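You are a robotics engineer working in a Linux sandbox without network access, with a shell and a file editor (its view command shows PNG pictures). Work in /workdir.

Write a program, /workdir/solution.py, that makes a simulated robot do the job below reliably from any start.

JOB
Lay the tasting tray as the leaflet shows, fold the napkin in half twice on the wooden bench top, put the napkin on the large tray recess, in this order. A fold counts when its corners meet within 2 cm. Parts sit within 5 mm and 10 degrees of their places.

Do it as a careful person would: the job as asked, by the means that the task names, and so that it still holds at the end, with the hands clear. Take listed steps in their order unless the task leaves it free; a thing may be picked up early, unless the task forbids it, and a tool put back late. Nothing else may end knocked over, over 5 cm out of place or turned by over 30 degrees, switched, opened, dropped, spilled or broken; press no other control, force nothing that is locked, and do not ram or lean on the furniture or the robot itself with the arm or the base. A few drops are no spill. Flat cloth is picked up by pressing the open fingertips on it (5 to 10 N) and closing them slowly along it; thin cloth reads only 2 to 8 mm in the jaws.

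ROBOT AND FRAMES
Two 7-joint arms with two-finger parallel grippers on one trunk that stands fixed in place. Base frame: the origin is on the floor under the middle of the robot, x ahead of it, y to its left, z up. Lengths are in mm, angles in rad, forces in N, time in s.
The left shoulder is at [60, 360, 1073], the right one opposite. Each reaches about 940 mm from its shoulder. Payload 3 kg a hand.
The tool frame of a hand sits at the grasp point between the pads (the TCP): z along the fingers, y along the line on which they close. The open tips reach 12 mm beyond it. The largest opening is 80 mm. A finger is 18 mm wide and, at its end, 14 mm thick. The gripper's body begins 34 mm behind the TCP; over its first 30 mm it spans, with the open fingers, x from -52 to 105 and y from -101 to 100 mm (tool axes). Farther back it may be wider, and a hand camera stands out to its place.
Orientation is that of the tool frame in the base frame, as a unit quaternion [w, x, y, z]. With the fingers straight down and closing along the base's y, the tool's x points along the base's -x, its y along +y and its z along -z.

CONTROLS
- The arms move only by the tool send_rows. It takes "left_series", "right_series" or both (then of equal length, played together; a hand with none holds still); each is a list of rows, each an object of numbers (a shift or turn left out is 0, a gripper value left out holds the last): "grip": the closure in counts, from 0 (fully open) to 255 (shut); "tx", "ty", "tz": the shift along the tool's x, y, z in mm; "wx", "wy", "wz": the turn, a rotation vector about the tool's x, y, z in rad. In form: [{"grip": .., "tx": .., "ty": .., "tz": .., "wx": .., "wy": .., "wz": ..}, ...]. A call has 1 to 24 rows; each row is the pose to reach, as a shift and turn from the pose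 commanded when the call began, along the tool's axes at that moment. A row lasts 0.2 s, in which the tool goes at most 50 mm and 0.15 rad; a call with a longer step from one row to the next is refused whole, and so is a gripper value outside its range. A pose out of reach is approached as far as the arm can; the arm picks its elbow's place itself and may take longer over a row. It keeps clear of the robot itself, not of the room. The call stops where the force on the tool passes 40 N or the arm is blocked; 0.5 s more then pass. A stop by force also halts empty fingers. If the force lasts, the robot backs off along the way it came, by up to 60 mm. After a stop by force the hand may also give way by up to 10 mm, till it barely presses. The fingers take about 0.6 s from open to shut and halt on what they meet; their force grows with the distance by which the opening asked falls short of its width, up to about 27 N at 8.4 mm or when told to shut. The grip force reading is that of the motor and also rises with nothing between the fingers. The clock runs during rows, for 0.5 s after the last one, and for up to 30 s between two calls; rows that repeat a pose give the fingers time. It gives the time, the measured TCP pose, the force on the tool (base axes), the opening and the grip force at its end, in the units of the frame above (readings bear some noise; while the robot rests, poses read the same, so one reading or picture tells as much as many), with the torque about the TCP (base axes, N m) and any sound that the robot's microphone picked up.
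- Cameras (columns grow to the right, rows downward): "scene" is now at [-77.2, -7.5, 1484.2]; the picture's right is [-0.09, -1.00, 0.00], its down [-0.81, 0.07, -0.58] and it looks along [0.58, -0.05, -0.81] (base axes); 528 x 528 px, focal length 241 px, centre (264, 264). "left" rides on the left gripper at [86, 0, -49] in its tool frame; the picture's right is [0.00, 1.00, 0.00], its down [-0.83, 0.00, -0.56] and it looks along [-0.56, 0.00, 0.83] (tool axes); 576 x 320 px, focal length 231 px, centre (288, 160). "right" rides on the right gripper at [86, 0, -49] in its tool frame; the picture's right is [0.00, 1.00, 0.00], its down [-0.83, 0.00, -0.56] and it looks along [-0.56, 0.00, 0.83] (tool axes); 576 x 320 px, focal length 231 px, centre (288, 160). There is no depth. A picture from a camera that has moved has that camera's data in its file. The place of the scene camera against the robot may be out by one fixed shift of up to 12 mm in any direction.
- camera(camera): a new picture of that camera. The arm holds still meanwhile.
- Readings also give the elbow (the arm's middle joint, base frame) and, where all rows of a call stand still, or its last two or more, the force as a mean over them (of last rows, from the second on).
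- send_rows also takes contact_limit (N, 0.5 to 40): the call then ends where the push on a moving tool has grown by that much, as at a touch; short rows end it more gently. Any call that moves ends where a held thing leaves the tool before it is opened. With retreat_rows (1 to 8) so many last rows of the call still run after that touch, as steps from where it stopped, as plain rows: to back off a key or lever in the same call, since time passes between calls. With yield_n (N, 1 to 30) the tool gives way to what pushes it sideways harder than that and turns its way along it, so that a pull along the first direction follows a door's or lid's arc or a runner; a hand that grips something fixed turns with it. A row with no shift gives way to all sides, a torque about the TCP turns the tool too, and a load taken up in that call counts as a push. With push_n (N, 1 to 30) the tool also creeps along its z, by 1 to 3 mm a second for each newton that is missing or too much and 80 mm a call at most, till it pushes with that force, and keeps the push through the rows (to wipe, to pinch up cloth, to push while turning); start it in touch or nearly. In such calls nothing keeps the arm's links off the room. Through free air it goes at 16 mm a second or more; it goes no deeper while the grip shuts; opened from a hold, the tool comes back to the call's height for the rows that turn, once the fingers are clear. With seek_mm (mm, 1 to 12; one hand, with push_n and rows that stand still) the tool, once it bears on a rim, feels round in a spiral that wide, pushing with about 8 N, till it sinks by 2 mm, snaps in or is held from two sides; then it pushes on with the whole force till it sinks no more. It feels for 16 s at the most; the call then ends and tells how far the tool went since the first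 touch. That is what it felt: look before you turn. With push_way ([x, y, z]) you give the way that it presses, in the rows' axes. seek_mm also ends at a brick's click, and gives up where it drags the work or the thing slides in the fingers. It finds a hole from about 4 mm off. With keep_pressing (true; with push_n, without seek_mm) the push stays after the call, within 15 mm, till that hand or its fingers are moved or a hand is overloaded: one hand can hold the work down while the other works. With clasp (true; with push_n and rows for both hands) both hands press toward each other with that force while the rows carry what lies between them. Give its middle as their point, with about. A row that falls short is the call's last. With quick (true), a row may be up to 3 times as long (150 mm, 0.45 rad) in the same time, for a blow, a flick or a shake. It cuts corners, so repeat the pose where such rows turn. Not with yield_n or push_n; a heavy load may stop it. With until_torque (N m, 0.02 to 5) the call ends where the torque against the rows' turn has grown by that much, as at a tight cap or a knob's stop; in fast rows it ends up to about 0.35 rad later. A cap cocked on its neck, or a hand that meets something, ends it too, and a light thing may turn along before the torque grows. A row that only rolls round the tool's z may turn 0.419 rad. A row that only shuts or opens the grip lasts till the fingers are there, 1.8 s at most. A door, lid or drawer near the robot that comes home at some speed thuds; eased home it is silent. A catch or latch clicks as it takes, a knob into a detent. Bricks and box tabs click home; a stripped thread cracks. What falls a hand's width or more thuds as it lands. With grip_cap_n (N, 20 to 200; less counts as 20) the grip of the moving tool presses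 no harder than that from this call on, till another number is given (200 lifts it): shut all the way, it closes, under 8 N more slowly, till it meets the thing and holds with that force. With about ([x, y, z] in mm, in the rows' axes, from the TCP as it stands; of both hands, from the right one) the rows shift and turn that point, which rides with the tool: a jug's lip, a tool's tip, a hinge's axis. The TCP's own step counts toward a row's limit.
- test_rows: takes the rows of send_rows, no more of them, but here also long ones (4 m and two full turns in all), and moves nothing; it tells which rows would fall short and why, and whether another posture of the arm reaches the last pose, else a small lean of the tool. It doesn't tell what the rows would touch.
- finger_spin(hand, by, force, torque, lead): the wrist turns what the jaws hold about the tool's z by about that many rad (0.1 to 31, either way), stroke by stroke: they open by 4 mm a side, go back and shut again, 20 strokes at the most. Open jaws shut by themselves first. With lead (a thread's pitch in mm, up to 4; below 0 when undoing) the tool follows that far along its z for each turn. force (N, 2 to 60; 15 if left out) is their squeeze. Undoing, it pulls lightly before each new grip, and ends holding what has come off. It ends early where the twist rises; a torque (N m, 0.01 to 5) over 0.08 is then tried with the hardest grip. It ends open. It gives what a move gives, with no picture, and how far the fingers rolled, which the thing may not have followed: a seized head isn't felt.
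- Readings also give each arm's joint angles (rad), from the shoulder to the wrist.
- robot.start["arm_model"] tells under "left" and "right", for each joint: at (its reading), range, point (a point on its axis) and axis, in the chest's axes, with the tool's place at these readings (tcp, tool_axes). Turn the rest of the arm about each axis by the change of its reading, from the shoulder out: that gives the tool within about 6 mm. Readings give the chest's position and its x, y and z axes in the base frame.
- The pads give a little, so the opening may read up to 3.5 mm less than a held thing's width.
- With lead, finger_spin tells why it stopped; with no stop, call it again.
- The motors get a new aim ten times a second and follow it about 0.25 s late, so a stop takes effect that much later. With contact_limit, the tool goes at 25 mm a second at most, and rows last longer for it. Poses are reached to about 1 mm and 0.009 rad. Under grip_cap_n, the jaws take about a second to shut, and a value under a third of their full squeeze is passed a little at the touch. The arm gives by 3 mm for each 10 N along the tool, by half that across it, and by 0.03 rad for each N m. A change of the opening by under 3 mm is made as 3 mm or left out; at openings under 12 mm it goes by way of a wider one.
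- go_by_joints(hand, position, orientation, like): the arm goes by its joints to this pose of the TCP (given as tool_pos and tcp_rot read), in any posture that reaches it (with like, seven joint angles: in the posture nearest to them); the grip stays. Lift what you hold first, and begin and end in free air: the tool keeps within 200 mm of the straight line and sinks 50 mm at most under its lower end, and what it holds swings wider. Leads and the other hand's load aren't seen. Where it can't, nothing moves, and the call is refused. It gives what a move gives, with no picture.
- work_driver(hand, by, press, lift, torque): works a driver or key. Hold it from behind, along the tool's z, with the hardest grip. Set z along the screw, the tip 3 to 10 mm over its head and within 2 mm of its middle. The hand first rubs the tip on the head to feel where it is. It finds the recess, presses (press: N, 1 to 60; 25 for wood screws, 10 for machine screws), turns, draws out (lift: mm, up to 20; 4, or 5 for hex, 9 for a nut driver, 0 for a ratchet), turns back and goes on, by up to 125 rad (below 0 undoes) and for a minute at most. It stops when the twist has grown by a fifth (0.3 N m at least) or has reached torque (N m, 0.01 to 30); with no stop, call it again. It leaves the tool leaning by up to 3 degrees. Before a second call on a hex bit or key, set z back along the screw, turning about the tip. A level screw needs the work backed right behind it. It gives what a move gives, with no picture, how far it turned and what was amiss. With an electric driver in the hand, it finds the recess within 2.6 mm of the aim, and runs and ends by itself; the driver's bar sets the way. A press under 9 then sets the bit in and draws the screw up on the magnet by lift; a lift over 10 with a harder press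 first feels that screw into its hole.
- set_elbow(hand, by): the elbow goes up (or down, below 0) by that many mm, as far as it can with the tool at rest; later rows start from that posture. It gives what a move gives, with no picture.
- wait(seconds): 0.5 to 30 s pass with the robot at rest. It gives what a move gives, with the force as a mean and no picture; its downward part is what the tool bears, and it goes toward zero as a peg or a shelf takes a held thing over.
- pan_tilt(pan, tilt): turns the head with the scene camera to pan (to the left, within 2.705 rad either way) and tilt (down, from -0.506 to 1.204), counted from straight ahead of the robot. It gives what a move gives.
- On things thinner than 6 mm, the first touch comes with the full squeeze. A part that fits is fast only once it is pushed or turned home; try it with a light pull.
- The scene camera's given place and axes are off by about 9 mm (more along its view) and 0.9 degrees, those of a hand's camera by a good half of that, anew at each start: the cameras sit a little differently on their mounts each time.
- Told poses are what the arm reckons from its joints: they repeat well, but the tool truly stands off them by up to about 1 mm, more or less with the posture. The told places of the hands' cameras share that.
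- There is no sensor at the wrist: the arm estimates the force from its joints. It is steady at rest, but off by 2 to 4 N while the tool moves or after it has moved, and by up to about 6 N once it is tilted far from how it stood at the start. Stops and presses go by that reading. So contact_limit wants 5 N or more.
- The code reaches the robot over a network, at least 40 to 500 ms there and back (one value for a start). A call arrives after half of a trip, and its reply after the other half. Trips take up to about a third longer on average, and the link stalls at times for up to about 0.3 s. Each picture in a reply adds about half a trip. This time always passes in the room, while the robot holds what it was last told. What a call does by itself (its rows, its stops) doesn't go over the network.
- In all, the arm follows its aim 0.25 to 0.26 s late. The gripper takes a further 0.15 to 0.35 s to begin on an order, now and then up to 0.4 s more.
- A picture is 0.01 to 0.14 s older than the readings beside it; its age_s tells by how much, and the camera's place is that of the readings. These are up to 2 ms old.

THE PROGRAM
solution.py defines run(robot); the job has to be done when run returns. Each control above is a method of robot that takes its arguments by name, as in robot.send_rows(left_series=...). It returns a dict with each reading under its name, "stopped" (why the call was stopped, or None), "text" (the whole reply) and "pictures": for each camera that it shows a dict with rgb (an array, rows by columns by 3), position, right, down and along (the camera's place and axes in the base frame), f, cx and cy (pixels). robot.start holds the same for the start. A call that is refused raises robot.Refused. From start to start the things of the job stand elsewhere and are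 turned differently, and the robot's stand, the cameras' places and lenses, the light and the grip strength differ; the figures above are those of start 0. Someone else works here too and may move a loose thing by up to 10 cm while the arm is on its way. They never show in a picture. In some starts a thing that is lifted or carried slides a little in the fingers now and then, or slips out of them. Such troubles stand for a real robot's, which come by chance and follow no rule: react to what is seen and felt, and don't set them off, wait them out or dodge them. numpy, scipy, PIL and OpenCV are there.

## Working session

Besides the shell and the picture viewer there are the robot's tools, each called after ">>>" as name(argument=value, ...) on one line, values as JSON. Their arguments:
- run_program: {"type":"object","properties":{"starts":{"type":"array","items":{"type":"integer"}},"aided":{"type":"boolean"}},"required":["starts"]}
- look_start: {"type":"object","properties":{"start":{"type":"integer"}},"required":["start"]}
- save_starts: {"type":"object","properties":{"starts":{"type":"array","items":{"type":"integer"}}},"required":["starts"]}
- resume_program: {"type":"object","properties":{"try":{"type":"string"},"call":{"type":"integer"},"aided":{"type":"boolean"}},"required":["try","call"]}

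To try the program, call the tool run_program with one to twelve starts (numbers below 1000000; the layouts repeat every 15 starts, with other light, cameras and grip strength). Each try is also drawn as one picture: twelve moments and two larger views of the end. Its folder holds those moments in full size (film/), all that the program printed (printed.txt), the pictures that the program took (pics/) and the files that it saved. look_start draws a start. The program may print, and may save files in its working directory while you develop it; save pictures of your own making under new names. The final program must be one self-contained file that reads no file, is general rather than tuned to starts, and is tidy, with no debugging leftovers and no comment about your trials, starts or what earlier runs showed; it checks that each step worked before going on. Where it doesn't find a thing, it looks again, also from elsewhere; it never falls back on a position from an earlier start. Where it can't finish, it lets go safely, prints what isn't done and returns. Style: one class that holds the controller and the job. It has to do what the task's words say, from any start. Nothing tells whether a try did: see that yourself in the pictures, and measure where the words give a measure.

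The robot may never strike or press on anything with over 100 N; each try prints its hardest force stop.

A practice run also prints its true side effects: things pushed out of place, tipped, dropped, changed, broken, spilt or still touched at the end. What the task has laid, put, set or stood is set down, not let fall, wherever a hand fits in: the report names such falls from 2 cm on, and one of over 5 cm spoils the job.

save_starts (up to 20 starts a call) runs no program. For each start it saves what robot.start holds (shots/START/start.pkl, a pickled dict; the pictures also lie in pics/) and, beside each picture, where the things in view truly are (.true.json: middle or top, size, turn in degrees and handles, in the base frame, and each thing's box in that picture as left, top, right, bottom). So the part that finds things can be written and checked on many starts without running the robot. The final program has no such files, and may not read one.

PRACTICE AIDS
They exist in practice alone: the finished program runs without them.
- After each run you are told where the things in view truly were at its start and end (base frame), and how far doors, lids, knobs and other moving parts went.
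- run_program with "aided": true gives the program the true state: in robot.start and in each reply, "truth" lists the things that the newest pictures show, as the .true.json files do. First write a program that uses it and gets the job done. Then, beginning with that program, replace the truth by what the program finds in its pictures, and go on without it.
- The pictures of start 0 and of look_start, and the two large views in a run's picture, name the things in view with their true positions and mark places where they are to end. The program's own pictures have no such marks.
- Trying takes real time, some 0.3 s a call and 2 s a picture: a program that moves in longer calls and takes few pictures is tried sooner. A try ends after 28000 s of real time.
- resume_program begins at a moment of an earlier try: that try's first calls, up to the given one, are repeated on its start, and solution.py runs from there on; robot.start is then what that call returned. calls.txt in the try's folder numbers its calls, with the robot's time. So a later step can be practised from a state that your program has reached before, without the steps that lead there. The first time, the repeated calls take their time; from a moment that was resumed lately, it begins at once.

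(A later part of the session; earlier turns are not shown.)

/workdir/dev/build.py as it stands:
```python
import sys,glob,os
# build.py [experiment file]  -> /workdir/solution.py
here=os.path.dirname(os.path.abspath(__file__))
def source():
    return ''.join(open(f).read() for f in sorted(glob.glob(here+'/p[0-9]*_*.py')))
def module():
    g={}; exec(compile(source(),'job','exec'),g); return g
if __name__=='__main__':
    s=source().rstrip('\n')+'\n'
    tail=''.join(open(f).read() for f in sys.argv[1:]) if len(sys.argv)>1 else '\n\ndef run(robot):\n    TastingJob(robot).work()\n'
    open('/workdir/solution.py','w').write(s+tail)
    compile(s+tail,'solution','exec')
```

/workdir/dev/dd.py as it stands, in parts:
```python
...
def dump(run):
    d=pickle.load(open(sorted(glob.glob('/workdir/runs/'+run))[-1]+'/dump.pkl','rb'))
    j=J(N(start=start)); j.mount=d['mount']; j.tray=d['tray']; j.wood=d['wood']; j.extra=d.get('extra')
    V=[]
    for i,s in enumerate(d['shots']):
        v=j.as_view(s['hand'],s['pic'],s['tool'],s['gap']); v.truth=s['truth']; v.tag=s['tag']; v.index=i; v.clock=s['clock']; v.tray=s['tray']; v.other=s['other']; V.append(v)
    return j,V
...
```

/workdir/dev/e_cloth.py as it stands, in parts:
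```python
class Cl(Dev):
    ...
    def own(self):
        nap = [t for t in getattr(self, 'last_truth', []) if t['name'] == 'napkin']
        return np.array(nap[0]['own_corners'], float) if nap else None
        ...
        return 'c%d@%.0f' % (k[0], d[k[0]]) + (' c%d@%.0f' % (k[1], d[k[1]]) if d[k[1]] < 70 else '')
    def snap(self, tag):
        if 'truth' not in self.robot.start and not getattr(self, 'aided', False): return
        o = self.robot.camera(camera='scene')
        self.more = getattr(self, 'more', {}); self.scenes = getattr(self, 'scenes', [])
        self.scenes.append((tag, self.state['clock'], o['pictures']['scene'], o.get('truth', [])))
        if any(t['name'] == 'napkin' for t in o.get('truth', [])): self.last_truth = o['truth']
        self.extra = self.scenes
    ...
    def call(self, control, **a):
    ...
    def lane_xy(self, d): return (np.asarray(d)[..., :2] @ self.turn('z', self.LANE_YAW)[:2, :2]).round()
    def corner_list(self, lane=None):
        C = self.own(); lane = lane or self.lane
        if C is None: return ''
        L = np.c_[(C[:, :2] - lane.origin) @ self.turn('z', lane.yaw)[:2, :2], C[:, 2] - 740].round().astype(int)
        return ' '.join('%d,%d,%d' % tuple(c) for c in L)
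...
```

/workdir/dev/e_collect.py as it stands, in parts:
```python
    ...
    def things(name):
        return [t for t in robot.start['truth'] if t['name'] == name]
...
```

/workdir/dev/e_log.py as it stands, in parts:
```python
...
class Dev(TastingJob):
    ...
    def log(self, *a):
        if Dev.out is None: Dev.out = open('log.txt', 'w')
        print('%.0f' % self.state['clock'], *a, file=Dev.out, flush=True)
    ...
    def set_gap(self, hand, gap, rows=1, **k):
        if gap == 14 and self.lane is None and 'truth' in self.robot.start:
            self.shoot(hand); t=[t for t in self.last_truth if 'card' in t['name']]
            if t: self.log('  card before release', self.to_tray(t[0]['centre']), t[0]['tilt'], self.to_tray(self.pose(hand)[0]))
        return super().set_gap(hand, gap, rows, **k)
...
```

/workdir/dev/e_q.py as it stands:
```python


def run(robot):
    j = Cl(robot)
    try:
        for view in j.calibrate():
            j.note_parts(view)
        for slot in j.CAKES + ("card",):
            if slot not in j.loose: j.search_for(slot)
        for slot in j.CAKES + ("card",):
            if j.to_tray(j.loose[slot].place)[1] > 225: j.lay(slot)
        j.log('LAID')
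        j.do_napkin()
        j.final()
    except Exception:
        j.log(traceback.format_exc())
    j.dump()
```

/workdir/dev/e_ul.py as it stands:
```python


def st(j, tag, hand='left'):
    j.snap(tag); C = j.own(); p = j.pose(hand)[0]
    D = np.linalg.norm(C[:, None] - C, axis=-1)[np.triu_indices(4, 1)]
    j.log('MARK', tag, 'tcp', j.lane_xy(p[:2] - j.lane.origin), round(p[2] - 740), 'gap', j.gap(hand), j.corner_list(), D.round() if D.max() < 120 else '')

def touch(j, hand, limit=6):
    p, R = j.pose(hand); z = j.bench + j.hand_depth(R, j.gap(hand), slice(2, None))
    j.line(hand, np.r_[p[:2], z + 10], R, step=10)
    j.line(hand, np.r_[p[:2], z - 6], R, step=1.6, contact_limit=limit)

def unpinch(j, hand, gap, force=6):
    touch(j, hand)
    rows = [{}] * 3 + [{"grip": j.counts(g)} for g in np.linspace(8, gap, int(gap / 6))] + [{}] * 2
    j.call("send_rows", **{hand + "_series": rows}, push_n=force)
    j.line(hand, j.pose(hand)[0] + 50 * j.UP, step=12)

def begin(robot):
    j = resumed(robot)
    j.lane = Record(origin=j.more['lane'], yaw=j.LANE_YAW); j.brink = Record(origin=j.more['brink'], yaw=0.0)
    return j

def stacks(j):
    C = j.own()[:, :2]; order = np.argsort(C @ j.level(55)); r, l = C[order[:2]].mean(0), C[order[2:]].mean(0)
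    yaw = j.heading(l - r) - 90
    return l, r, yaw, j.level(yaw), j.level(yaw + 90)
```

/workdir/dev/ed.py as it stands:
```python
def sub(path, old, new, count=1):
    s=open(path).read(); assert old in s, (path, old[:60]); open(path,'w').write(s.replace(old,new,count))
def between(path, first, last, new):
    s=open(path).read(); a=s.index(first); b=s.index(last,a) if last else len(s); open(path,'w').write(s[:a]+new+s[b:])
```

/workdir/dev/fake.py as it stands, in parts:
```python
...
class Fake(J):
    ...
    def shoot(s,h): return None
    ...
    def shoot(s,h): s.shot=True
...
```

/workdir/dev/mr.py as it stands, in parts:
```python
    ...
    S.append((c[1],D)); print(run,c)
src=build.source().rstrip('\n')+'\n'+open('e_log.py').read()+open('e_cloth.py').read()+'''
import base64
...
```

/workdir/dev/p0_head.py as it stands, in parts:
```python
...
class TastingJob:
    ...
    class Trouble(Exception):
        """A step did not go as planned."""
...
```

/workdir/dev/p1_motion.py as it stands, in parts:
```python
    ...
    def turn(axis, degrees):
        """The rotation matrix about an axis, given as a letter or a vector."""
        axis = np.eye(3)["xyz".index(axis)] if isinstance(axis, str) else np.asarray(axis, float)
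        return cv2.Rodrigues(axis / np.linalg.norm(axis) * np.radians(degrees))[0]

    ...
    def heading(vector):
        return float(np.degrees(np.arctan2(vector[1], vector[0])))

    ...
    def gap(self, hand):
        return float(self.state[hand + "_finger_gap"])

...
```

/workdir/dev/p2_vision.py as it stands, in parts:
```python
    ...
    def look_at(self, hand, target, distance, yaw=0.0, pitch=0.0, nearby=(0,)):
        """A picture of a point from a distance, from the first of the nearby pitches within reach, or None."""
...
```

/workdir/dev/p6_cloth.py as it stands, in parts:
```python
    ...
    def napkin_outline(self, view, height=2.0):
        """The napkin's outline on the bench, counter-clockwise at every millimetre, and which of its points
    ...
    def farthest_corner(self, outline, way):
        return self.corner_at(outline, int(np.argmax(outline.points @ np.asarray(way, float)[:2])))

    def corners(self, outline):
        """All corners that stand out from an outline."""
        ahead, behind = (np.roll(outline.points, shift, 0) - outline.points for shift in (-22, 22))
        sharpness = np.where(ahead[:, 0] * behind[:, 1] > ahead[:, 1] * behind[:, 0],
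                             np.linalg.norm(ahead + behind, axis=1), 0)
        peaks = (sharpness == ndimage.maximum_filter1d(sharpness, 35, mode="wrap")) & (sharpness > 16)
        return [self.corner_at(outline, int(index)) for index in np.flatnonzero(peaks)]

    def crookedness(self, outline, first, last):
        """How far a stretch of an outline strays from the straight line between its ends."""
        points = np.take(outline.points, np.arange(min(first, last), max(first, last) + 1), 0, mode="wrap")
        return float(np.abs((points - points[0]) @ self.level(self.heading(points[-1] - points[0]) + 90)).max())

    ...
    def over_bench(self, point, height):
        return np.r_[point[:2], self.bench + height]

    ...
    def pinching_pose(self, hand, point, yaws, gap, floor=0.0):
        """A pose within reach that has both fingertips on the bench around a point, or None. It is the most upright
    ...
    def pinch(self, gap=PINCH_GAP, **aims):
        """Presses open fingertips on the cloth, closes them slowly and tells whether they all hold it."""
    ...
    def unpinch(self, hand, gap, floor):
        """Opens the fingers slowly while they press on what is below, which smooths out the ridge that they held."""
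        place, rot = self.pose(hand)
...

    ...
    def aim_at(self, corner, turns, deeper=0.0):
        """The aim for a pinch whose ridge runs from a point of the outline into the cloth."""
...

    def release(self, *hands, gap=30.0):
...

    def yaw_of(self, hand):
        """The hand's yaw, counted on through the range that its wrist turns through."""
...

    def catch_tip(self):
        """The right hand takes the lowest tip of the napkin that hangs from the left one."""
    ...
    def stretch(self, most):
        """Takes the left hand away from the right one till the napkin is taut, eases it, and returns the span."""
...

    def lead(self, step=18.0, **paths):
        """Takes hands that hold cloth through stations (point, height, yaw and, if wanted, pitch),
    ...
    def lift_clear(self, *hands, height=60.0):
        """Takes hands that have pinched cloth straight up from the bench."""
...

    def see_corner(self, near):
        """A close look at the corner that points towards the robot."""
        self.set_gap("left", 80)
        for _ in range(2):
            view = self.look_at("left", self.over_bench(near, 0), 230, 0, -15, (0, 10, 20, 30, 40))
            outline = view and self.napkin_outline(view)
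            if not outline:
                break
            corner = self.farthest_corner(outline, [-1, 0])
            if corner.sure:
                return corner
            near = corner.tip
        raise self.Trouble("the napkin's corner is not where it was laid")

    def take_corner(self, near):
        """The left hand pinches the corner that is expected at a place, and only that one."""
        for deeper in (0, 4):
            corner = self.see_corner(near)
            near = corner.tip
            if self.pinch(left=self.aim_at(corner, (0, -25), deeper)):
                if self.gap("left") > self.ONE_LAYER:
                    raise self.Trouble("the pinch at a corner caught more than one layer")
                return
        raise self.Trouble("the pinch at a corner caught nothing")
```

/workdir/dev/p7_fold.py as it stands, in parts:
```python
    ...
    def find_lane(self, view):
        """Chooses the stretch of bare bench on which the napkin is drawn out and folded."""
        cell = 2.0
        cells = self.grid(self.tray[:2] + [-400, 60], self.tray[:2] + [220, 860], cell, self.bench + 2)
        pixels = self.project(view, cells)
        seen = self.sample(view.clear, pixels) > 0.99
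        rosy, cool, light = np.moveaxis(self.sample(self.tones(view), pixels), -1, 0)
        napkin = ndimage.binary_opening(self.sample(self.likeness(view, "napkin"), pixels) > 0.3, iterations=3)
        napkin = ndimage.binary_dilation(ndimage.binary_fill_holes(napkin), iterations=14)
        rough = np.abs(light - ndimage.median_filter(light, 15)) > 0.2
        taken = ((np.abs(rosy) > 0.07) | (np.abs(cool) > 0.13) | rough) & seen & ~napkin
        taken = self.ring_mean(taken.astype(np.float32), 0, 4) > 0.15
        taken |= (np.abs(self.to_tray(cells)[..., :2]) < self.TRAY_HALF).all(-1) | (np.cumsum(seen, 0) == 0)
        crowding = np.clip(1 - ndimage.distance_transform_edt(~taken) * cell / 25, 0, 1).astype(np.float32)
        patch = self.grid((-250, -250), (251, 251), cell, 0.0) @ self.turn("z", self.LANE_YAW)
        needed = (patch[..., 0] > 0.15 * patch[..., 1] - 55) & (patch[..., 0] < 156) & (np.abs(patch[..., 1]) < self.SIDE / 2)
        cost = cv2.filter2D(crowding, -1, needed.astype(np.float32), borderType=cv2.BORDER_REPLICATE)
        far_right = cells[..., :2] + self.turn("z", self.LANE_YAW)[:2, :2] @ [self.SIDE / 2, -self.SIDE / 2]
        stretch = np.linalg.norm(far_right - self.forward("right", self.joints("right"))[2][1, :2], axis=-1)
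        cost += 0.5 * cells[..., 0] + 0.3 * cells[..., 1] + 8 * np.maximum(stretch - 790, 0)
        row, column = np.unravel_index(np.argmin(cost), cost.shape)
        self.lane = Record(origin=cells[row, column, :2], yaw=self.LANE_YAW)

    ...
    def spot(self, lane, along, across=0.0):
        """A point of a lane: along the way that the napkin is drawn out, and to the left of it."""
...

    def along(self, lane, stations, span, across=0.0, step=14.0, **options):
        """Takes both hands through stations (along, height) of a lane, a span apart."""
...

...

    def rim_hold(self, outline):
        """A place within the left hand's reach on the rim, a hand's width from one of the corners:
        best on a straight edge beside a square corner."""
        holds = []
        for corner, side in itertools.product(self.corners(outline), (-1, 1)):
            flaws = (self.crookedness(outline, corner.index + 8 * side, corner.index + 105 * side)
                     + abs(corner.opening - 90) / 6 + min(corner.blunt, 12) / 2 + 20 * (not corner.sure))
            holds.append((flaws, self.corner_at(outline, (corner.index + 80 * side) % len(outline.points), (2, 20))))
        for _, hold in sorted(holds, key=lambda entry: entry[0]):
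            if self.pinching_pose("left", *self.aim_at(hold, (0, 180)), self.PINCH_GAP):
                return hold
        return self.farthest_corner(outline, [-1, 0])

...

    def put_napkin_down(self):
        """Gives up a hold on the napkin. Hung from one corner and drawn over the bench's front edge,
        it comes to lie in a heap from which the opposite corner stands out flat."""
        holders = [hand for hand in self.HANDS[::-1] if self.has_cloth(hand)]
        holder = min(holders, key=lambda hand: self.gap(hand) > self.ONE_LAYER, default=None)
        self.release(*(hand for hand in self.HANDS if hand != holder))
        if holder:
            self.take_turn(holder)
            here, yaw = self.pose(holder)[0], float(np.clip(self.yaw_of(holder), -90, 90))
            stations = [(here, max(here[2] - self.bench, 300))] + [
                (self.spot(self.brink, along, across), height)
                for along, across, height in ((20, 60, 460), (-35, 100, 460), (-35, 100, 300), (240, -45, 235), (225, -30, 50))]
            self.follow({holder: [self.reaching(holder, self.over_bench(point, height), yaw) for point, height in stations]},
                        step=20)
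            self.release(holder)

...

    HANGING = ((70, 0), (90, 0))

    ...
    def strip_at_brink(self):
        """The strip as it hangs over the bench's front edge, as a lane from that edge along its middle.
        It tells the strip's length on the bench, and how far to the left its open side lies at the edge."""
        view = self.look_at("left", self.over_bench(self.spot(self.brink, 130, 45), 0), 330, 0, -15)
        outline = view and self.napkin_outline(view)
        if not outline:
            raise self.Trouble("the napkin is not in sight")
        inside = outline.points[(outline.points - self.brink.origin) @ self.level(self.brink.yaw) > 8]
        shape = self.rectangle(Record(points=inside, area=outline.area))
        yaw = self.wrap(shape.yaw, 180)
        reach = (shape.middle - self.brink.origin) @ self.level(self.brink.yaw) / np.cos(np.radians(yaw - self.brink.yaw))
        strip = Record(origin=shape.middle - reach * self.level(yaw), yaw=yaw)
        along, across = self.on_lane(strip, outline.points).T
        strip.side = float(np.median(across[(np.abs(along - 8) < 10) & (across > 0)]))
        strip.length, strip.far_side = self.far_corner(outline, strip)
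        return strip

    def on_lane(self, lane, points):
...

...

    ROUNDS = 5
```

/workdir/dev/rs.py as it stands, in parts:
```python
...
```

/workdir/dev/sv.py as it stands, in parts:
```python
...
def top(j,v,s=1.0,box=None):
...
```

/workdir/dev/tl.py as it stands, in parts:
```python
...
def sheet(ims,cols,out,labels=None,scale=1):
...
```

View /tmp/a.png

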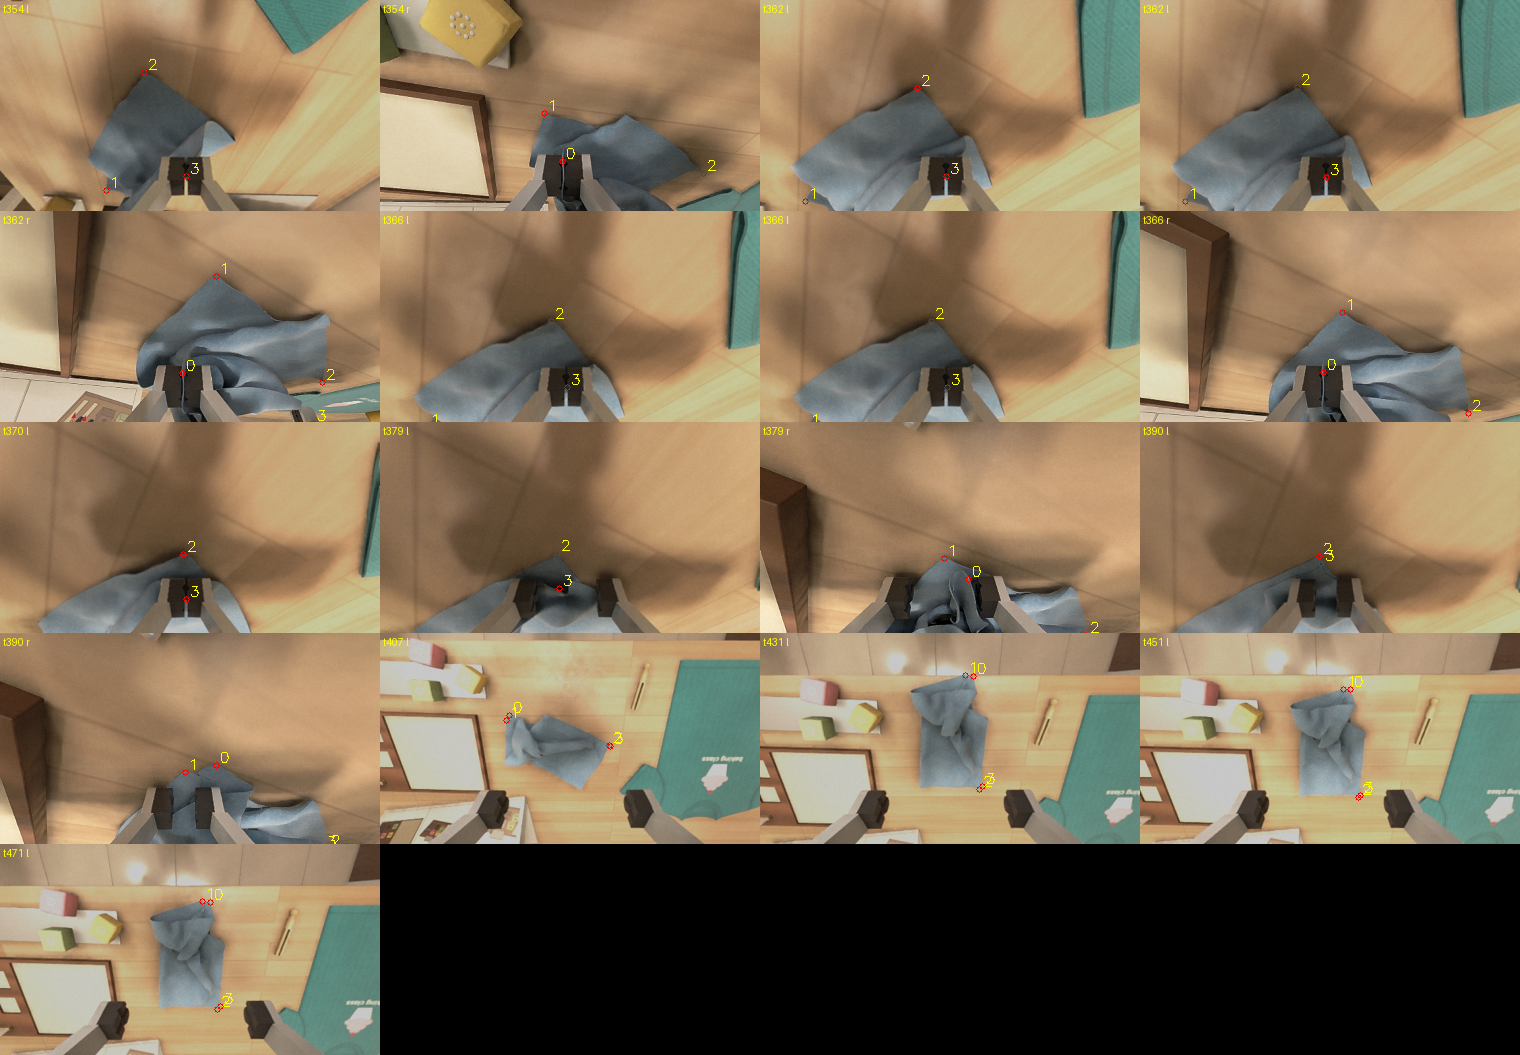

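```bash
cd /workdir/dev; grep -hE "pinch l.*; r |REPINCH" ../runs/042_start*/log.txt | cut -c1-130 | awk '{$1="";print}' | head -50; python3 rs.py 042 | cut -c1-150
```

```text
 pinch l y-85 p0 gap 2.4 c3@11 c2@15; r y5 p14 gap 2.4 c0@7 c1@18;
 pinch l y-83 p0 gap 3.0 c3@13 c2@23; r y7 p0 gap 2.7 c0@12 c1@21;
 REPINCH bad 18
 pinch l y-87 p0 gap 5.7 c3@17 c2@22; r y3 p7 gap 3.0 c1@15 c0@15;
 REPINCH bad 12
 pinch l y-88 p0 gap 10.3 c3@14 c2@24; r y2 p14 gap 2.7 c0@6 c1@32;
 REPINCH bad 18
 pinch l y-70 p1 gap 5.7 c1@8 c2@37; r y21 p1 gap 2.4 c0@6 c3@20;
 REPINCH bad 12
 pinch l y-68 p-0 gap 30.2 c1@43; r y22 p0 gap 2.7 c0@24 c3@29;
 REPINCH bad 18
 pinch l y-69 p-0 gap 29.7 c1@44 c2@68; r y21 p1 gap 30.2 c0@59 c3@64;
 REPINCH bad 12
 pinch l y-70 p0 gap 29.7 c1@39 c2@67; r y21 p1 gap 30.2 c0@54 c3@63;
 REPINCH bad 18
 pinch l y-76 p1 gap 2.2 c0@15 c3@31; r y14 p0 gap 1.8 c1@13 c2@26;
 pinch l y-86 p0 gap 2.2 c0@15 c1@17; r y4 p0 gap 1.8 c3@12 c2@18;
 pinch l y-77 p0 gap 2.1 c0@19 c3@32; r y12 p1 gap 1.9 c1@16 c2@33;
 pinch l y-81 p0 gap 2.1 c0@14 c3@24; r y9 p0 gap 2.3 c1@12 c2@19;
 pinch l y-75 p0 gap 2.3 c0@15 c1@20; r y15 p1 gap 9.0 c3@9 c2@24;
 REPINCH bad 18
 pinch l y-75 p0 gap 2.1 c1@12 c0@14; r y15 p0 gap 2.5 c3@12 c2@14;
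 pinch l y-82 p0 gap 2.9 c0@15 c1@21; r y8 p0 gap 3.4 c3@20 c2@29;
 REPINCH bad 18
 pinch l y-83 p0 gap 2.5 c0@13 c1@13; r y7 p0 gap 2.1 c3@5 c2@19;
 pinch l y-82 p-0 gap 2.2 c0@20 c3@29; r y8 p0 gap 1.9 c1@14 c2@18;
 pinch l y-74 p-0 gap 2.2 c1@11 c0@29; r y16 p0 gap 2.4 c2@14 c3@19;
 pinch l y-61 p0 gap 29.8 c0@51 c3@63; r y29 p7 gap 5.5 c1@16 c2@44;
 REPINCH bad 18
 pinch l y-64 p0 gap 2.2 c0@10 c3@12; r y26 p8 gap 2.9 c1@26 c2@47;
 REPINCH bad 12
 pinch l y-61 p0 gap 30.0 c0@56 c3@67; r y29 p8 gap 5.8 c1@20 c2@40;
 REPINCH bad 18
 pinch l y-62 p-0 gap 29.5 c0@49 c3@61; r y28 p7 gap 29.5 c1@46;
 REPINCH bad 12
 pinch l y-77 p0 gap 2.1 c0@14 c3@22; r y13 p1 gap 1.8 c1@11 c2@12;
 pinch l y-75 p7 gap 1.8 c2@8 c1@15; r y15 p0 gap 1.8 c3@10 c0@23;
 pinch l y-79 p0 gap 2.1 c2@12 c1@20; r y11 p0 gap 2.8 c3@10 c0@26;
 REPINCH bad 18
 pinch l y-79 p0 gap 2.4 c2@10 c1@18; r y10 p0 gap 2.1 c0@21 c3@21;
 pinch l y-82 p0 gap 2.6 c3@13 c2@19; r y7 p0 gap 7.7 c0@16 c1@36;
 REPINCH bad 18
 pinch l y-84 p-0 gap 30.4 c3@52 c2@58; r y6 p0 gap 2.6 c0@14 c1@35;
 REPINCH bad 12
 pinch l y-84 p0 gap 2.2 c3@7 c2@20; r y6 p0 gap 2.2 c0@17 c1@42;
 pinch l y-77 p0 gap 2.1 c3@8 c2@19; r y13 p0 gap 1.7 c0@10 c1@41;
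 pinch l y-84 p7 gap 2.9 c0@9 c1@16; r y6 p0 gap 3.4 c3@32 c2@43;
 REPINCH bad 18
 pinch l y-85 p0 gap 29.8 c0@40 c1@41; r y5 p0 gap 30.1 c2@51 c3@59;
 REPINCH bad 12
== 042_start0
== 042_start1
126 P(5.4 c2@43) H-340 C(c0@23) S367 K(113 T c3@8) P(2.2 c3@17 c1@45) S253 TT
521 P(1.9 c0@122) H-280 H-280 C(c3@28) S296 !the napkin is not held
637 P(1.9 c1@55) H-353 C(c3@18) S381 K(79 T c0@5) P(8.1 c0@16 c2@22) !the pinch at a corner
794 P(29.4 c3@36) !the pinch at the napkin's
832 P(9.5 c3@33 c2@41) H-368 C(c0@26) S388 K(101 T c1@7) P(2.2 c1@1) S241 TT
== 042_start2
209 P(7.8 c1@74) H-382 C(c0@22) S389 K(95 T c3@1) P(2.0 c3@13) S245 TT
445 P(2.0 c2@64) H-347 C(c0@26) S377 K(87 T c1@2) P(2.0 c1@8 c3@29) S255 TF
672 P(2.0 c2@66) H-353 C(c0@22) S379 K(92 T c1@5) P(1.8 c1@13) S254 TF
910 P(2.0 c3@18) H-343 C(c1@8) S370 K(63 F c0@5) P(2.2 c0@24) S268 FT
1157 P(7.4 c1@46 c3@67) H-239 H-227 C(c2@26) S228 !the napkin is not held
== 042_start3
221 P(2.4 c3@64) H-299 H-289 C(c1@34) S327 K(84 T c0@1) P(2.1 c0@20) S251 TT
454 P(8.4 c2@81) H-280 H-275 C(c3@28 c0@59) S281 !the napkin is not held
563 P(1.8 c1@65) H-355 C(c3@19) S383 K(103 T c2@11) P(2.1 c0@24 c2@24) S275 TT
850 P(2.1 c1@36 c0@49) H-347 H-347 C(c3@33) S370 K(96 T c0@5) P(7.0 c0@17 c2@23) !the pinch at a corner
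1025 P(1.8 c1@57) H-342 C(c3@20) S367 K(94 T c0@8) P(2.4 c2@15 c0@20) S251 TF
== 042_start4
195 P(2.0 c2@69) H-350 C(c0@27) S380 K(95 T c3@2) P(2.0 c3@13 c1@47) S268 TT
499 P(1.9 c1@33 c0@35) H-331 C(c2@24 c3@58) S356 K(108 T c3@6) P(1.9 c3@26 c1@69) S238 TT
670 P(3.1 c1@56 c2@58) H-350 C(c0@33) S360 K(135 F c1@19) P(1.5 c3@27 c1@27) S234 TF
883 P(6.8 c2@64) H-362 C(c0@30 c3@53) S384 K(92 T c3@3) P(2.0 c3@15 c1@31) S254 TF
1102 P(3.1 c0@39 c1@67) H-338 C(c2@31) S353 K(95 T c3@5) P(2.0 c3@17 c1@38) S260 FT
== 042_start5
169 P(2.1 c2@51) H-295 H-293 C(c0@28) S331 K(95 T c3@1) P(2.0 c3@14 c1@39) S269 TT
381 P(8.8 c1@54 c3@58) H-308 H-306 C(c0@35) S331 K(149 F c3@6) P(2.0 c3@27 c1@28) S268 FF
554 P(2.4 c3@40 c0@69) H-236 H-209 C(c2@26 c3@59) S199 !the napkin is not held
654 P(2.2 c0@81) H-326 C(c2@19) S352 K(101 T c1@3) P(2.1 c3@14 c1@18) S266 TT
1014 P(8.5 c3@116) H-256 H-251 C(c3@21 c2@54) S222 !the napkin is not held
1131 P(30.2 c3@92) !the pinch at the napkin's
== 042_start6
351 P(1.9 c2@71) H-284 H-278 C(c1@34 c0@34) S288 !the napkin is not held
482 P(2.0 c2@70) H-362 C(c0@25) S377 K(91 T c3@1) P(1.9 c3@10 c1@30) S260 TT
722 P(2.6 c0@40 c1@43) H-314 H-304 H-304 H-304 !the hanging tip of the
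898 P(3.4 c3@62) H-165 H-150 C(c1@80) S180 !the napkin is not held
1025 P(2.5 c1@18 c0@57) H-233 H-230 C(c0@27) S214 !the napkin is not held
1147 P(3.0 c2@69) H-337 C(c0@14) S350 K(108 T c1@9) P(2.2 c3@13 c1@18) S262 !the napkin is not in
== 042_start7
399 P(7.0 c3@70) H-300 H-298 C(c2@22 c1@23) S328 K(87 T c2@37) !a hand was stopped on
531 P(1.8 c3@38) H-334 C(c1@20 c2@48) S367 K(89 T c2@2) !a hand was stopped on
647 P(2.9 c2@23 c1@40) H-265 H-239 C(c3@26) S250 !the napkin is not held
754 P(2.2 c3@43) H-305 H-293 C(c1@57) S303 !the napkin is not held
854 P(2.2 c3@44 c2@62) H-262 H-257 C(c1@48 c0@65) S284 !the napkin is not held
955 P(8.5 c1@13) H-413 H-413 C(c3@26) S433 K(82 T c2@3) P(2.0 c2@17 c0@19) S256 TT
== 042_start8
335 P(2.8 c2@56) H-287 H-284 C(c0@20) S294 !the napkin is not held
449 P(2.0 c2@77) H-344 C(c0@21) S378 K(97 T c1@4) P(2.2 c1@13) S242 TT
679 P(2.2 c3@38 c0@44) H-359 C(c2@15) S379 K(96 T c1@3) P(2.0 c1@4 c3@21) S247 TT
987 P(2.5 c2@115) H-274 H-253 H-254 H-256 !the hanging tip of the
1143 P(2.2 c1@18 c0@22) H-233 H-197 C(c1@40 c0@57) S210 !the napkin is not held
== 042_start11
182 P(2.2 c3@26) H-373 C(c1@30) S398 K(86 T c0@1) P(2.2 c2@14 c0@19) S244 TT
397 P(9.0 c1@101) H-278 H-272 C(c3@36) S303 !the napkin is not held
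513 P(1.8 c1@82) H-337 C(c3@32 c0@53) S363 K(89 T c0@4) P(2.2 c0@24 c2@34) S242 TF
672 P(1.8 c1@71) H-335 C(c3@25) S368 K(117 F c0@16) P(2.2 c0@27 c1@51) S255 TT
882 P(9.4 c1@68) H-356 C(c2@21) S384 K(124 F c3@38) !the napkin's corner is not
1008 P(5.0 c3@69) H-262 H-268 C(c2@30) S294 !the napkin is not held
1121 P(1.4 c3@68) H-260 H-261 C(c0@25 c3@26) S269 !the napkin is not held
== 042_start12
154 P(2.1 c3@63) H-319 C(c1@17) S354 K(85 T c0@1) P(2.1 c0@20) S256 TT
386 P(9.2 c2@118) H-284 H-269 C(c0@32) S277 !the napkin is not held
493 P(1.9 c3@41) H-238 H-221 C(c3@17 c1@58) S235 !the napkin is not held
591 P(3.4 c2@55 c1@68) H-313 H-310 C(c3@25) S326 K(90 T c0@3) P(2.1 c0@22 c2@56) S263 TT
898 P(3.6 c1@115) H-280 H-271 C(c2@21 c3@61) S283 !the napkin is not held
1003 P(6.5 c2@81) H-277 H-277 C(c0@19) S278 !the napkin is not held
1105 P(2.7 c0@27) H-382 C(c2@21) S397 K(97 T c1@3) P(3.6 c3@4 c1@14) !the pinch at a corner
== 042_start13
165 P(1.9 c3@66) H-306 H-307 C(c1@25) S335 K(84 T c0@1) P(2.2 c0@20) S256 TT
381 P(30.2 c0@161) !the pinch at the napkin's
406 P(3.1 c0@40 c3@59) H-360 C(c2@36) S387 K(84 T c1@2) P(1.9 c1@10) S242 TT
620 P(2.4 c1@131) H-270 H-255 H-254 H-254 !the hanging tip of the
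761 P(29.8 c2@118) !the pinch at the napkin's
792 P(14.6 c2@85) H-296 H-295 C(c0@19) S328 K(128 F c3@14) P(1.9 c3@20 c1@27) S238 TF
968 P(7.7 c3@27 c0@37) H-269 H-263 C(c1@29) S255 !the napkin is not held
1068 P(30.2 c1@113) !the pinch at the napkin's
1098 P(1.9 c0@25 c3@63) H-313 H-310 C(c1@31) S342 K(93 T c0@4) P(2.2 c0@20 c2@29) S240 TT
1361 P(7.2 c0@147) H-245 H-244 C(c2@29 c1@31) S266 !the napkin is not held
```

```bash
cd /workdir/dev; cat dd.py; cat > t_cor.py <<'EOF'
import sys,glob
from dd import *
from sv import top
ims=[];lab=[];seen=set()
for d in sorted(glob.glob('/workdir/runs/042*')+glob.glob('/workdir/runs/039*')+glob.glob('/workdir/runs/032*')+glob.glob('/workdir/runs/027*')+glob.glob('/workdir/runs/026*'),reverse=True):
    name=d.split('/')[-1]; n=int(name.split('start')[1])%15
    if n in seen: continue
    try: j,V=dump(name)
    except Exception as e: print(name,e); continue
    V=[v for v in V if 'survey' in v.tag and 'brink' not in v.tag]
    if not V: continue
    seen.add(n); v=V[0]; o=j.napkin_outline(v)
    if o is None: continue
    if o.sure.mean()<0.97 and len(V)>1: v=V[1]; o=j.napkin_outline(v) or o
    C=np.array([t for t in v.truth if t['name']=='napkin'][0]['own_corners'],float)
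    out=[]
    for c in j.corners(o):
        cr=max(j.crookedness(o,c.index+5*s,c.index+50*s) for s in(-1,1))
        dd=np.linalg.norm(C[:,:2]-c.tip,axis=1); k=dd.argmin()
        if c.sure and 50<c.opening<130: out.append('%s(h%.0f o%.0f b%.1f c%.1f%s)'%('TRUE' if dd[k]<9 else '',j.heading(c.inward),c.opening,c.blunt,cr,' z%.0f'%(C[k,2]-740) if dd[k]<9 else ''))
    print(n,' '.join(out)); ims.append(top(j,v,0.8,(600,960,j.tray[1]+220,j.tray[1]+600))); lab.append(str(n))
sheet(ims,5,'/tmp/a.png',lab,1)
EOF
python3 t_cor.py
```

```text
import build,pickle,numpy as np,cv2,glob
from tl import *
from types import SimpleNamespace as N
np.set_printoptions(precision=1,suppress=True,linewidth=170)
J=build.module()['TastingJob']
start=pickle.load(open('/workdir/shots/0/start.pkl','rb'))
def dump(run):
    d=pickle.load(open(sorted(glob.glob('/workdir/runs/'+run))[-1]+'/dump.pkl','rb'))
    j=J(N(start=start)); j.mount=d['mount']; j.tray=d['tray']; j.wood=d['wood']; j.extra=d.get('extra')
    V=[]
    for i,s in enumerate(d['shots']):
        v=j.as_view(s['hand'],s['pic'],s['tool'],s['gap']); v.truth=s['truth']; v.tag=s['tag']; v.index=i; v.clock=s['clock']; v.tray=s['tray']; v.other=s['other']; V.append(v)
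    return j,V
def zoom(v,box=None,s=3):
    im=v.rgb.astype(np.uint8)
    im=cv2.resize(im,None,fx=s,fy=s,interpolation=cv2.INTER_CUBIC)
    return im
def dots(im,px,s,c,r=1):
    for p in np.reshape(px,(-1,2)):
        if np.isfinite(p).all(): cv2.circle(im,(int(round((p[0]+.5)*s)),int(round((p[1]+.5)*s))),r,c,-1)
8 (h73 o79 b7.0 c4.2) (h155 o110 b5.7 c7.8) (h135 o101 b3.6 c12.4) TRUE(h-145 o90 b3.4 c1.0 z1) (h-36 o82 b8.1 c7.1)
7 (h-12 o124 b2.2 c8.4) (h92 o93 b7.2 c3.2) TRUE(h-131 o88 b5.3 c2.1 z1) (h-89 o54 b9.3 c1.6) (h25 o77 b5.8 c6.6)
6 (h5 o112 b2.6 c8.4) (h72 o80 b7.0 c2.3) (h165 o93 b2.3 c6.2) TRUE(h-130 o101 b2.4 c6.2 z1) (h-76 o129 b0.6 c6.8)
5 (h78 o94 b5.5 c1.7) (h157 o101 b3.6 c1.7) (h168 o101 b5.8 c4.8) (h-126 o88 b4.2 c3.3) (h-97 o91 b2.5 c2.5) (h-25 o122 b1.1 c11.9)
4 (h-4 o104 b2.6 c13.9) (h10 o71 b0.8 c14.0) TRUE(h72 o84 b1.0 c1.0 z1) (h-137 o110 b1.6 c3.5) (h-99 o76 b2.7 c1.9)
3 (h81 o96 b5.2 c2.2) TRUE(h-133 o93 b2.8 c2.7 z1) (h-18 o112 b2.2 c11.5)
2 (h77 o89 b5.3 c2.4) (h170 o92 b6.3 c6.8) (h157 o122 b1.6 c3.5) TRUE(h-124 o117 b0.4 c11.1 z1) (h-17 o78 b10.5 c7.5)
13 (h71 o77 b5.7 c4.1) TRUE(h-135 o91 b3.3 c1.0 z1) (h-143 o102 b1.9 c2.9) (h-64 o95 b6.3 c8.7)
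12 (h72 o92 b6.2 c3.1) (h154 o117 b3.3 c4.1) TRUE(h-119 o92 b3.7 c3.0 z1) (h-121 o107 b1.0 c2.0) (h-45 o105 b3.7 c8.7)
11 (h79 o91 b7.9 c5.3) (h161 o109 b1.0 c1.7) TRUE(h-128 o92 b2.8 c1.4 z1) (h-99 o126 b0.3 c5.7) (h-32 o121 b2.3 c11.2)
1 (h106 o77 b9.9 c3.2) (h-166 o117 b3.4 c2.8) (h-25 o118 b2.2 c8.8)
0 (h70 o99 b5.1 c2.9) TRUE(h-136 o94 b3.0 c1.5 z1) (h-116 o91 b2.3 c2.4)
14 (h73 o97 b2.8 c3.2) (h143 o95 b2.0 c3.0) TRUE(h-124 o90 b2.9 c1.1 z1) (h-122 o121 b1.9 c5.7) (h-35 o110 b3.6 c9.7)
9 (h84 o99 b1.3 c2.1) (h153 o119 b3.6 c2.9) TRUE(h-129 o93 b2.4 c0.8 z1) (h-117 o114 b1.2 c6.9) (h-32 o88 b4.8 c4.5)
```

View /tmp/a.png

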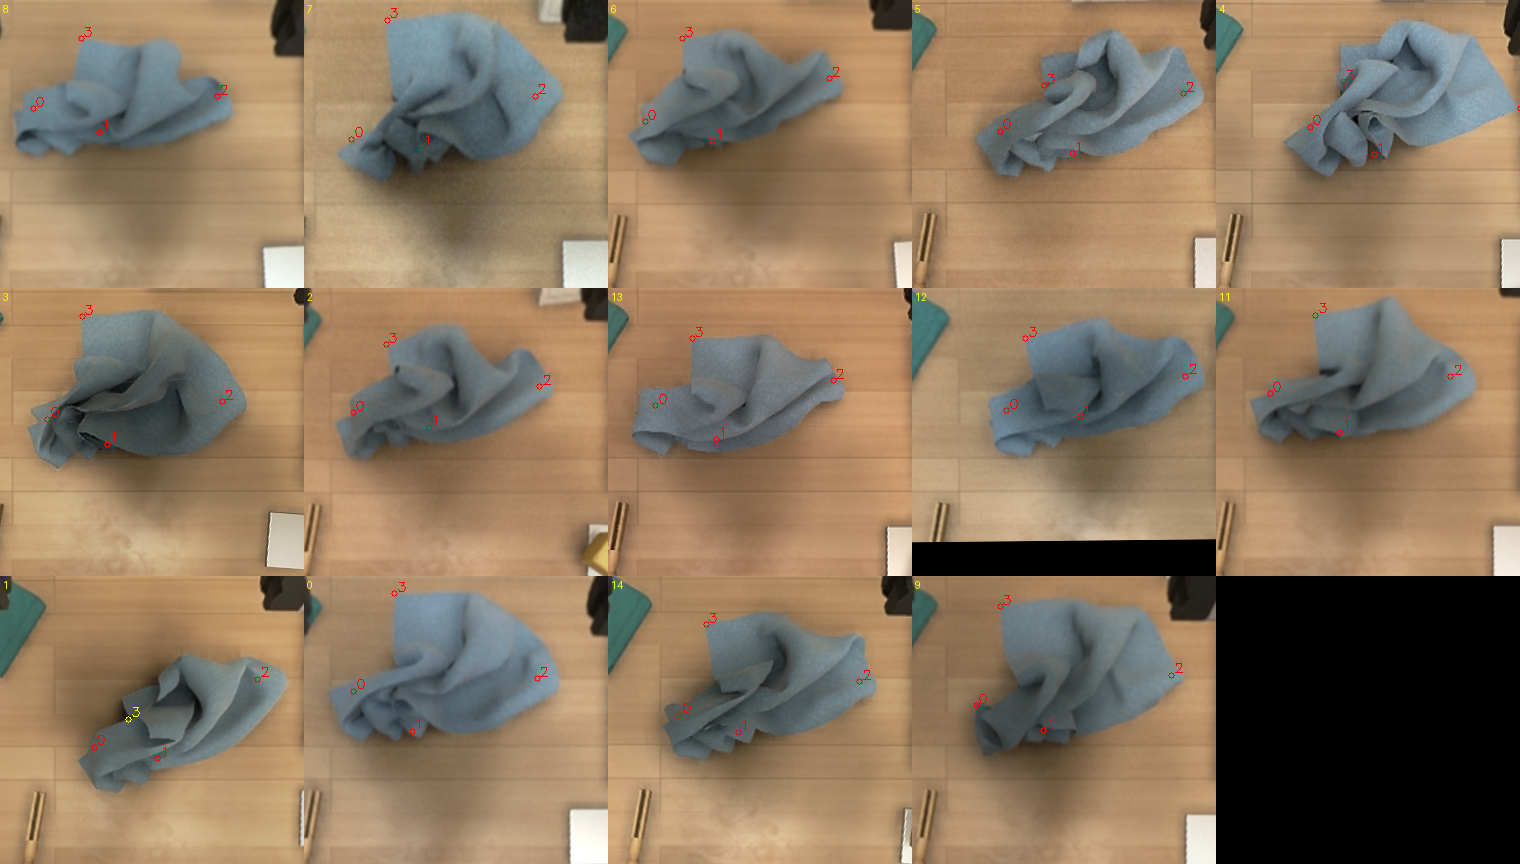

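```bash
cd /workdir/dev
cat > /tmp/ed1.py <<'EOF'
import sys; sys.path.insert(0,'/workdir/dev')
from ed import *
between('p7_fold.py', '    def rim_hold(', '    def put_napkin_down(', '''    def first_hold(self, outline):
        """The aim for a pinch at the outline's most likely true corner that is within reach and clear of other things."""
        def flaws(corner):
            return (max(self.crookedness(outline, corner.index + 5 * side, corner.index + 50 * side) for side in (-1, 1))
                    + abs(corner.opening - 90) / 6 + min(corner.blunt, 12) / 2 + 20 * (not corner.sure))

        for turns in ((0, 15, -15), (180,)):
            for corner in sorted(self.corners(outline), key=flaws):
                aim = self.aim_at(corner, turns)
                if self.lane.others.query(aim[0])[0] > 45 and self.pinching_pose("left", *aim, self.PINCH_GAP):
                    return aim
        return outline.points.mean(0), (0, -45, -90)

    def take_two_corners(self, outline):
        """Gets two neighbouring corners into the hands. Hung from one corner, the napkin has the opposite one lowest.
        Hung from both, it has the other two lowest; they are drawn onto the bench, and the upper one is pinched."""
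        if not self.pinch(left=self.first_hold(outline)):
            raise self.Trouble("the pinch at the napkin caught nothing")
        yaw = (self.yaw_of("left") - 90) / 2
        self.lift_clear("left")
        self.lead(25, left=[((outline.points.mean(0) + self.spot(self.lane, 70)) / 2, 360, yaw),
                            (self.spot(self.brink, 90, -30), 570, -90)])
        self.call("wait", seconds=1.5)
        self.catch_tip()
        length, stances = self.span(), ((90, 0), (90, 30))
        if length < 360 or self.gap("left") > self.ONE_LAYER:
            raise self.Trouble("the napkin does not hang from a corner")
        self.along(self.brink, [(70, 340)], length - 60, 10, step=20, stances=((90, 0), (80, 75)))
        self.along(self.brink, [(60, 340)], length - 40, 10, stances=stances)
        span = self.stretch(length + 50)
        self.call("wait", seconds=1.0)
        self.along(self.brink, [(-55, 330), (-55, 130), (60, 110)], span, 20, step=18, stances=stances)
        self.along(self.brink, [(235, 110), (250, 60)], span - 5, 20, stances=stances)
        self.release("right")
        self.take_corner(self.spot(self.brink, 70, 20))

''')
sub('p7_fold.py', 'self.lane = Record(origin=cells[row, column, :2], yaw=self.LANE_YAW)', 'self.lane = Record(origin=cells[row, column, :2], yaw=self.LANE_YAW, others=cKDTree(cells[taken][:, :2]))')
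sub('p7_fold.py', 'HANGING = ((70, 0), (90, 0))', 'HANGING = ((70, 0), (70, 0))')
between('p6_cloth.py', '    def see_corner(', '    def take_corner(', '''    def see_corner(self, near):
        """The right hand's close look at the corner that points towards the robot."""
        self.set_gap("right", 80)
        for _ in range(2):
            view = self.look_at("right", self.over_bench(near, 0), 230, 0, -15, (0, 10, 20, 30, 40))
            outline = view and self.napkin_outline(view)
            if not outline:
                break
            corner = self.farthest_corner(outline, [-1, 0])
            if corner.sure:
                return corner
            near = corner.tip
        raise self.Trouble("the napkin's corner is not where it was laid")

''')
s=open('p6_cloth.py').read()
s=s[:s.index('    def take_corner(')]+'''    def take_corner(self, near):
        """The right hand pinches the corner that is expected at a place, and only its upper layer."""
        for deeper in (2, 6, 6):
            corner = self.see_corner(near)
            near = corner.tip
            if self.pinch(right=self.aim_at(corner, (0, 20), deeper)):
                if self.gap("right") <= self.ONE_LAYER:
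                    return
                self.unpinch("right", self.PINCH_GAP, 0.0)
        raise self.Trouble("no single corner was caught")

'''
open('p6_cloth.py','w').write(s)
s=open('e_cloth.py').read()
s+='''    def see_corner(self, near):
        c = super().see_corner(near); C = self.own()
        if C is not None:
            k = np.argsort(np.linalg.norm(C[:, :2] - c.tip, axis=1))[:2]; F = self.turn('z', self.heading(c.inward))[:2, :2]
            self.log('MARK tips', *['c%d %s z%.0f' % (i, ((C[i, :2] - c.tip) @ F).round().astype(int), C[i, 2] - 740) for i in k])
        return c
    def hover_corners(self, tips, span, back, height):
        super().hover_corners(tips, span, back, height)
        if back == 0: self.shoot('left'); self.log('hover', self.lane_xy(np.array(tips) - self.lane.origin).astype(int).tolist(), self.corner_list())
    def snap(self, tag):
        self.snap0(tag)
        if tag == 'hang': self.log('inhang', self.corner_list(self.brink))
'''
s=s.replace("    def snap(self, tag):\n        if 'truth'","    def snap0(self, tag):\n        if 'truth'")
open('e_cloth.py','w').write(s)
EOF
python3 /tmp/ed1.py; sed -i 's/j.lane = Record(origin=j.more\[.lane.\], yaw=j.LANE_YAW)/j.lane = Record(origin=j.more["lane"], yaw=j.LANE_YAW, others=cKDTree([[0, 0]]))/' e_ul.py; cat fake.py | head -50
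```

```text
# a kinematic stand-in for the robot, to check reach and code paths of the napkin moves offline
import sys
from dd import *
from scipy.spatial.transform import Rotation as Ro
class Fake(J):
    def __init__(s, run):
        j,V=dump(run); J.__init__(s,N(start=dict(start),Refused=KeyError)); s.mount,s.tray,s.wood=j.mount,j.tray,j.wood
        s.state=dict(start); s.V=V; s.bad=0
    def put(s,h,p,R,tag=''):
        q=s.posture(h,p,R,s.joints(h)) if tag!='jump' else None
        if q is None: q=s.posture(h,p,R)
        if q is None: s.bad+=1; print('  UNREACH',h,p.round(),'yaw %.0f'%(s.heading(R[:,1])-90),'lean %.0f'%np.degrees(np.arccos(-R[2,2]))); q=s.joints(h)
        x,y,z,w=Ro.from_matrix(R).as_quat(); s.state[h+'_tool_pos']=p; s.state[h+'_tcp_rot']=[w,x,y,z]; s.state[h+'_joint angles']=q
    def apart(s):
        # least distance between hand boxes (sampled), and between wrist/forearm axes
        P=[]
        (pl,Rl),(pr,Rr)=s.pose('left'),s.pose('right')
        pts=np.concatenate([np.stack(np.meshgrid(*[np.linspace(a,b,6) for a,b in zip(*bx)]),-1).reshape(-1,3) for bx in s.hand_boxes(3)])
        d=min(s.clearance(pl,Rl,3,pr+pts@Rr.T),s.clearance(pr,Rr,3,pl+pts@Rl.T))
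        for h in s.HANDS:
            t,R,pt,ax=s.forward(h,s.joints(h)); c=[pt[3],pt[5],t-R[:,2]*225,t-R[:,2]*120]
            P.append(np.concatenate([np.linspace(a,b,8) for a,b in zip(c,c[1:])]))
        return d,np.linalg.norm(P[0][:,None]-P[1],axis=-1).min()
    def call(s,control,**a):
        s.state['stopped']=None
        if control=='go_by_joints':
            w,x,y,z=a['orientation']; s.put(a['hand'],np.array(a['position']),Ro.from_quat([x,y,z,w]).as_matrix(),'jump')
        if control=='send_rows':
            B={h:s.pose(h) for h in s.HANDS if h+'_series' in a}; n=len(a[next(iter(B))+'_series']); worst=[1e9,1e9]; lean={h:0 for h in B}
            for i in range(n):
                for h,(p,R) in B.items():
                    r=a[h+'_series'][i]; g=lambda *k:np.array([r.get(x,0.) for x in k])
                    if i%3==2 or i==n-1: s.put(h,p+R@g('tx','ty','tz'),R@Ro.from_rotvec(g('wx','wy','wz')).as_matrix()); lean[h]=max(lean[h],np.degrees(np.arccos(min(1,-s.pose(h)[1][2,2]))))
                    if 'grip' in r: s.state[h+'_finger_gap']=max(2,80*(1-r['grip']/255)); s.state[h+'_grasp_force']=20*(r['grip']>250)
                if i%3==2 or i==n-1: worst=np.minimum(worst,s.apart())
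            if worst[0]<-5 or worst[1]<185: print('   near',np.round(worst),{h:(round(lean[h]),s.pose(h)[0].round().tolist()) for h in B})
        return True
    def C(s,tip,yaw): return N(tip=np.array(tip,float),inward=s.level(yaw),sure=True,clean=True,opening=90,blunt=0,index=0)
    def shoot(s,h): return None
    def see_corner(s,h,near,yaw):
        s.set_gap(h,80); s.look_at(h,s.over_bench(near,0),230,yaw,-15,(0,10,20,30,40)); return s.C(near-(25 if s.stage!='f2' else 35)*s.level(yaw),yaw)
    def hanging_shape(s):
        top=s.pose('left')[0]
        for yaw in (112,52,82):
            s.shot=False; s.look_at("right", s.over_bench(top, 220), 280, yaw, 70, (0, -8)); 
            if not s.shot: print('  NO VIEW',yaw)
        return np.array([top+[x*h/90+s.off[0],y*h/90+s.off[1],h-s.length] for h in range(0,120,3) for x in(-30,0,30) for y in(-30,0,30)])
    def shoot(s,h): s.shot=True
    def stretch(s,most):
        (l,R),r=s.pose('left'),s.pose('right')[0]; s.line('left',r+s.unit(l-r)*(most-45),R); return s.span()
```

```bash
cd /workdir/dev; cat > /tmp/ed1.py <<'EOF'
import sys; sys.path.insert(0,'/workdir/dev')
from ed import *
sub('p7_fold.py', '''        if length < 360 or self.gap("left") > self.ONE_LAYER:
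            raise self.Trouble("the napkin does not hang from a corner")
''', '')
sub('p7_fold.py', '''        span = self.stretch(length + 50)
''', '''        span = self.stretch(length + 50)
        if span < 375 or self.gap("left") > self.ONE_LAYER:
            raise self.Trouble("the napkin is not held by two opposite corners")
''')
sub('p7_fold.py', '''        along, across = self.on_lane(strip, outline.points).T
        strip.side = float(np.median(across[(np.abs(along - 8) < 10) & (across > 0)]))
''', '''        along, across = self.on_lane(strip, outline.points).T
        strip.side = float(np.median(across[(np.abs(along - max(along.min(), 0) - 10) < 10) & (across > across.max() - 40)]))
''')
sub('p7_fold.py','ROUNDS = 5','ROUNDS = 6')
EOF
python3 /tmp/ed1.py; python3 build.py e_log.py e_cloth.py e_q.py
```

```text
(no output)
```

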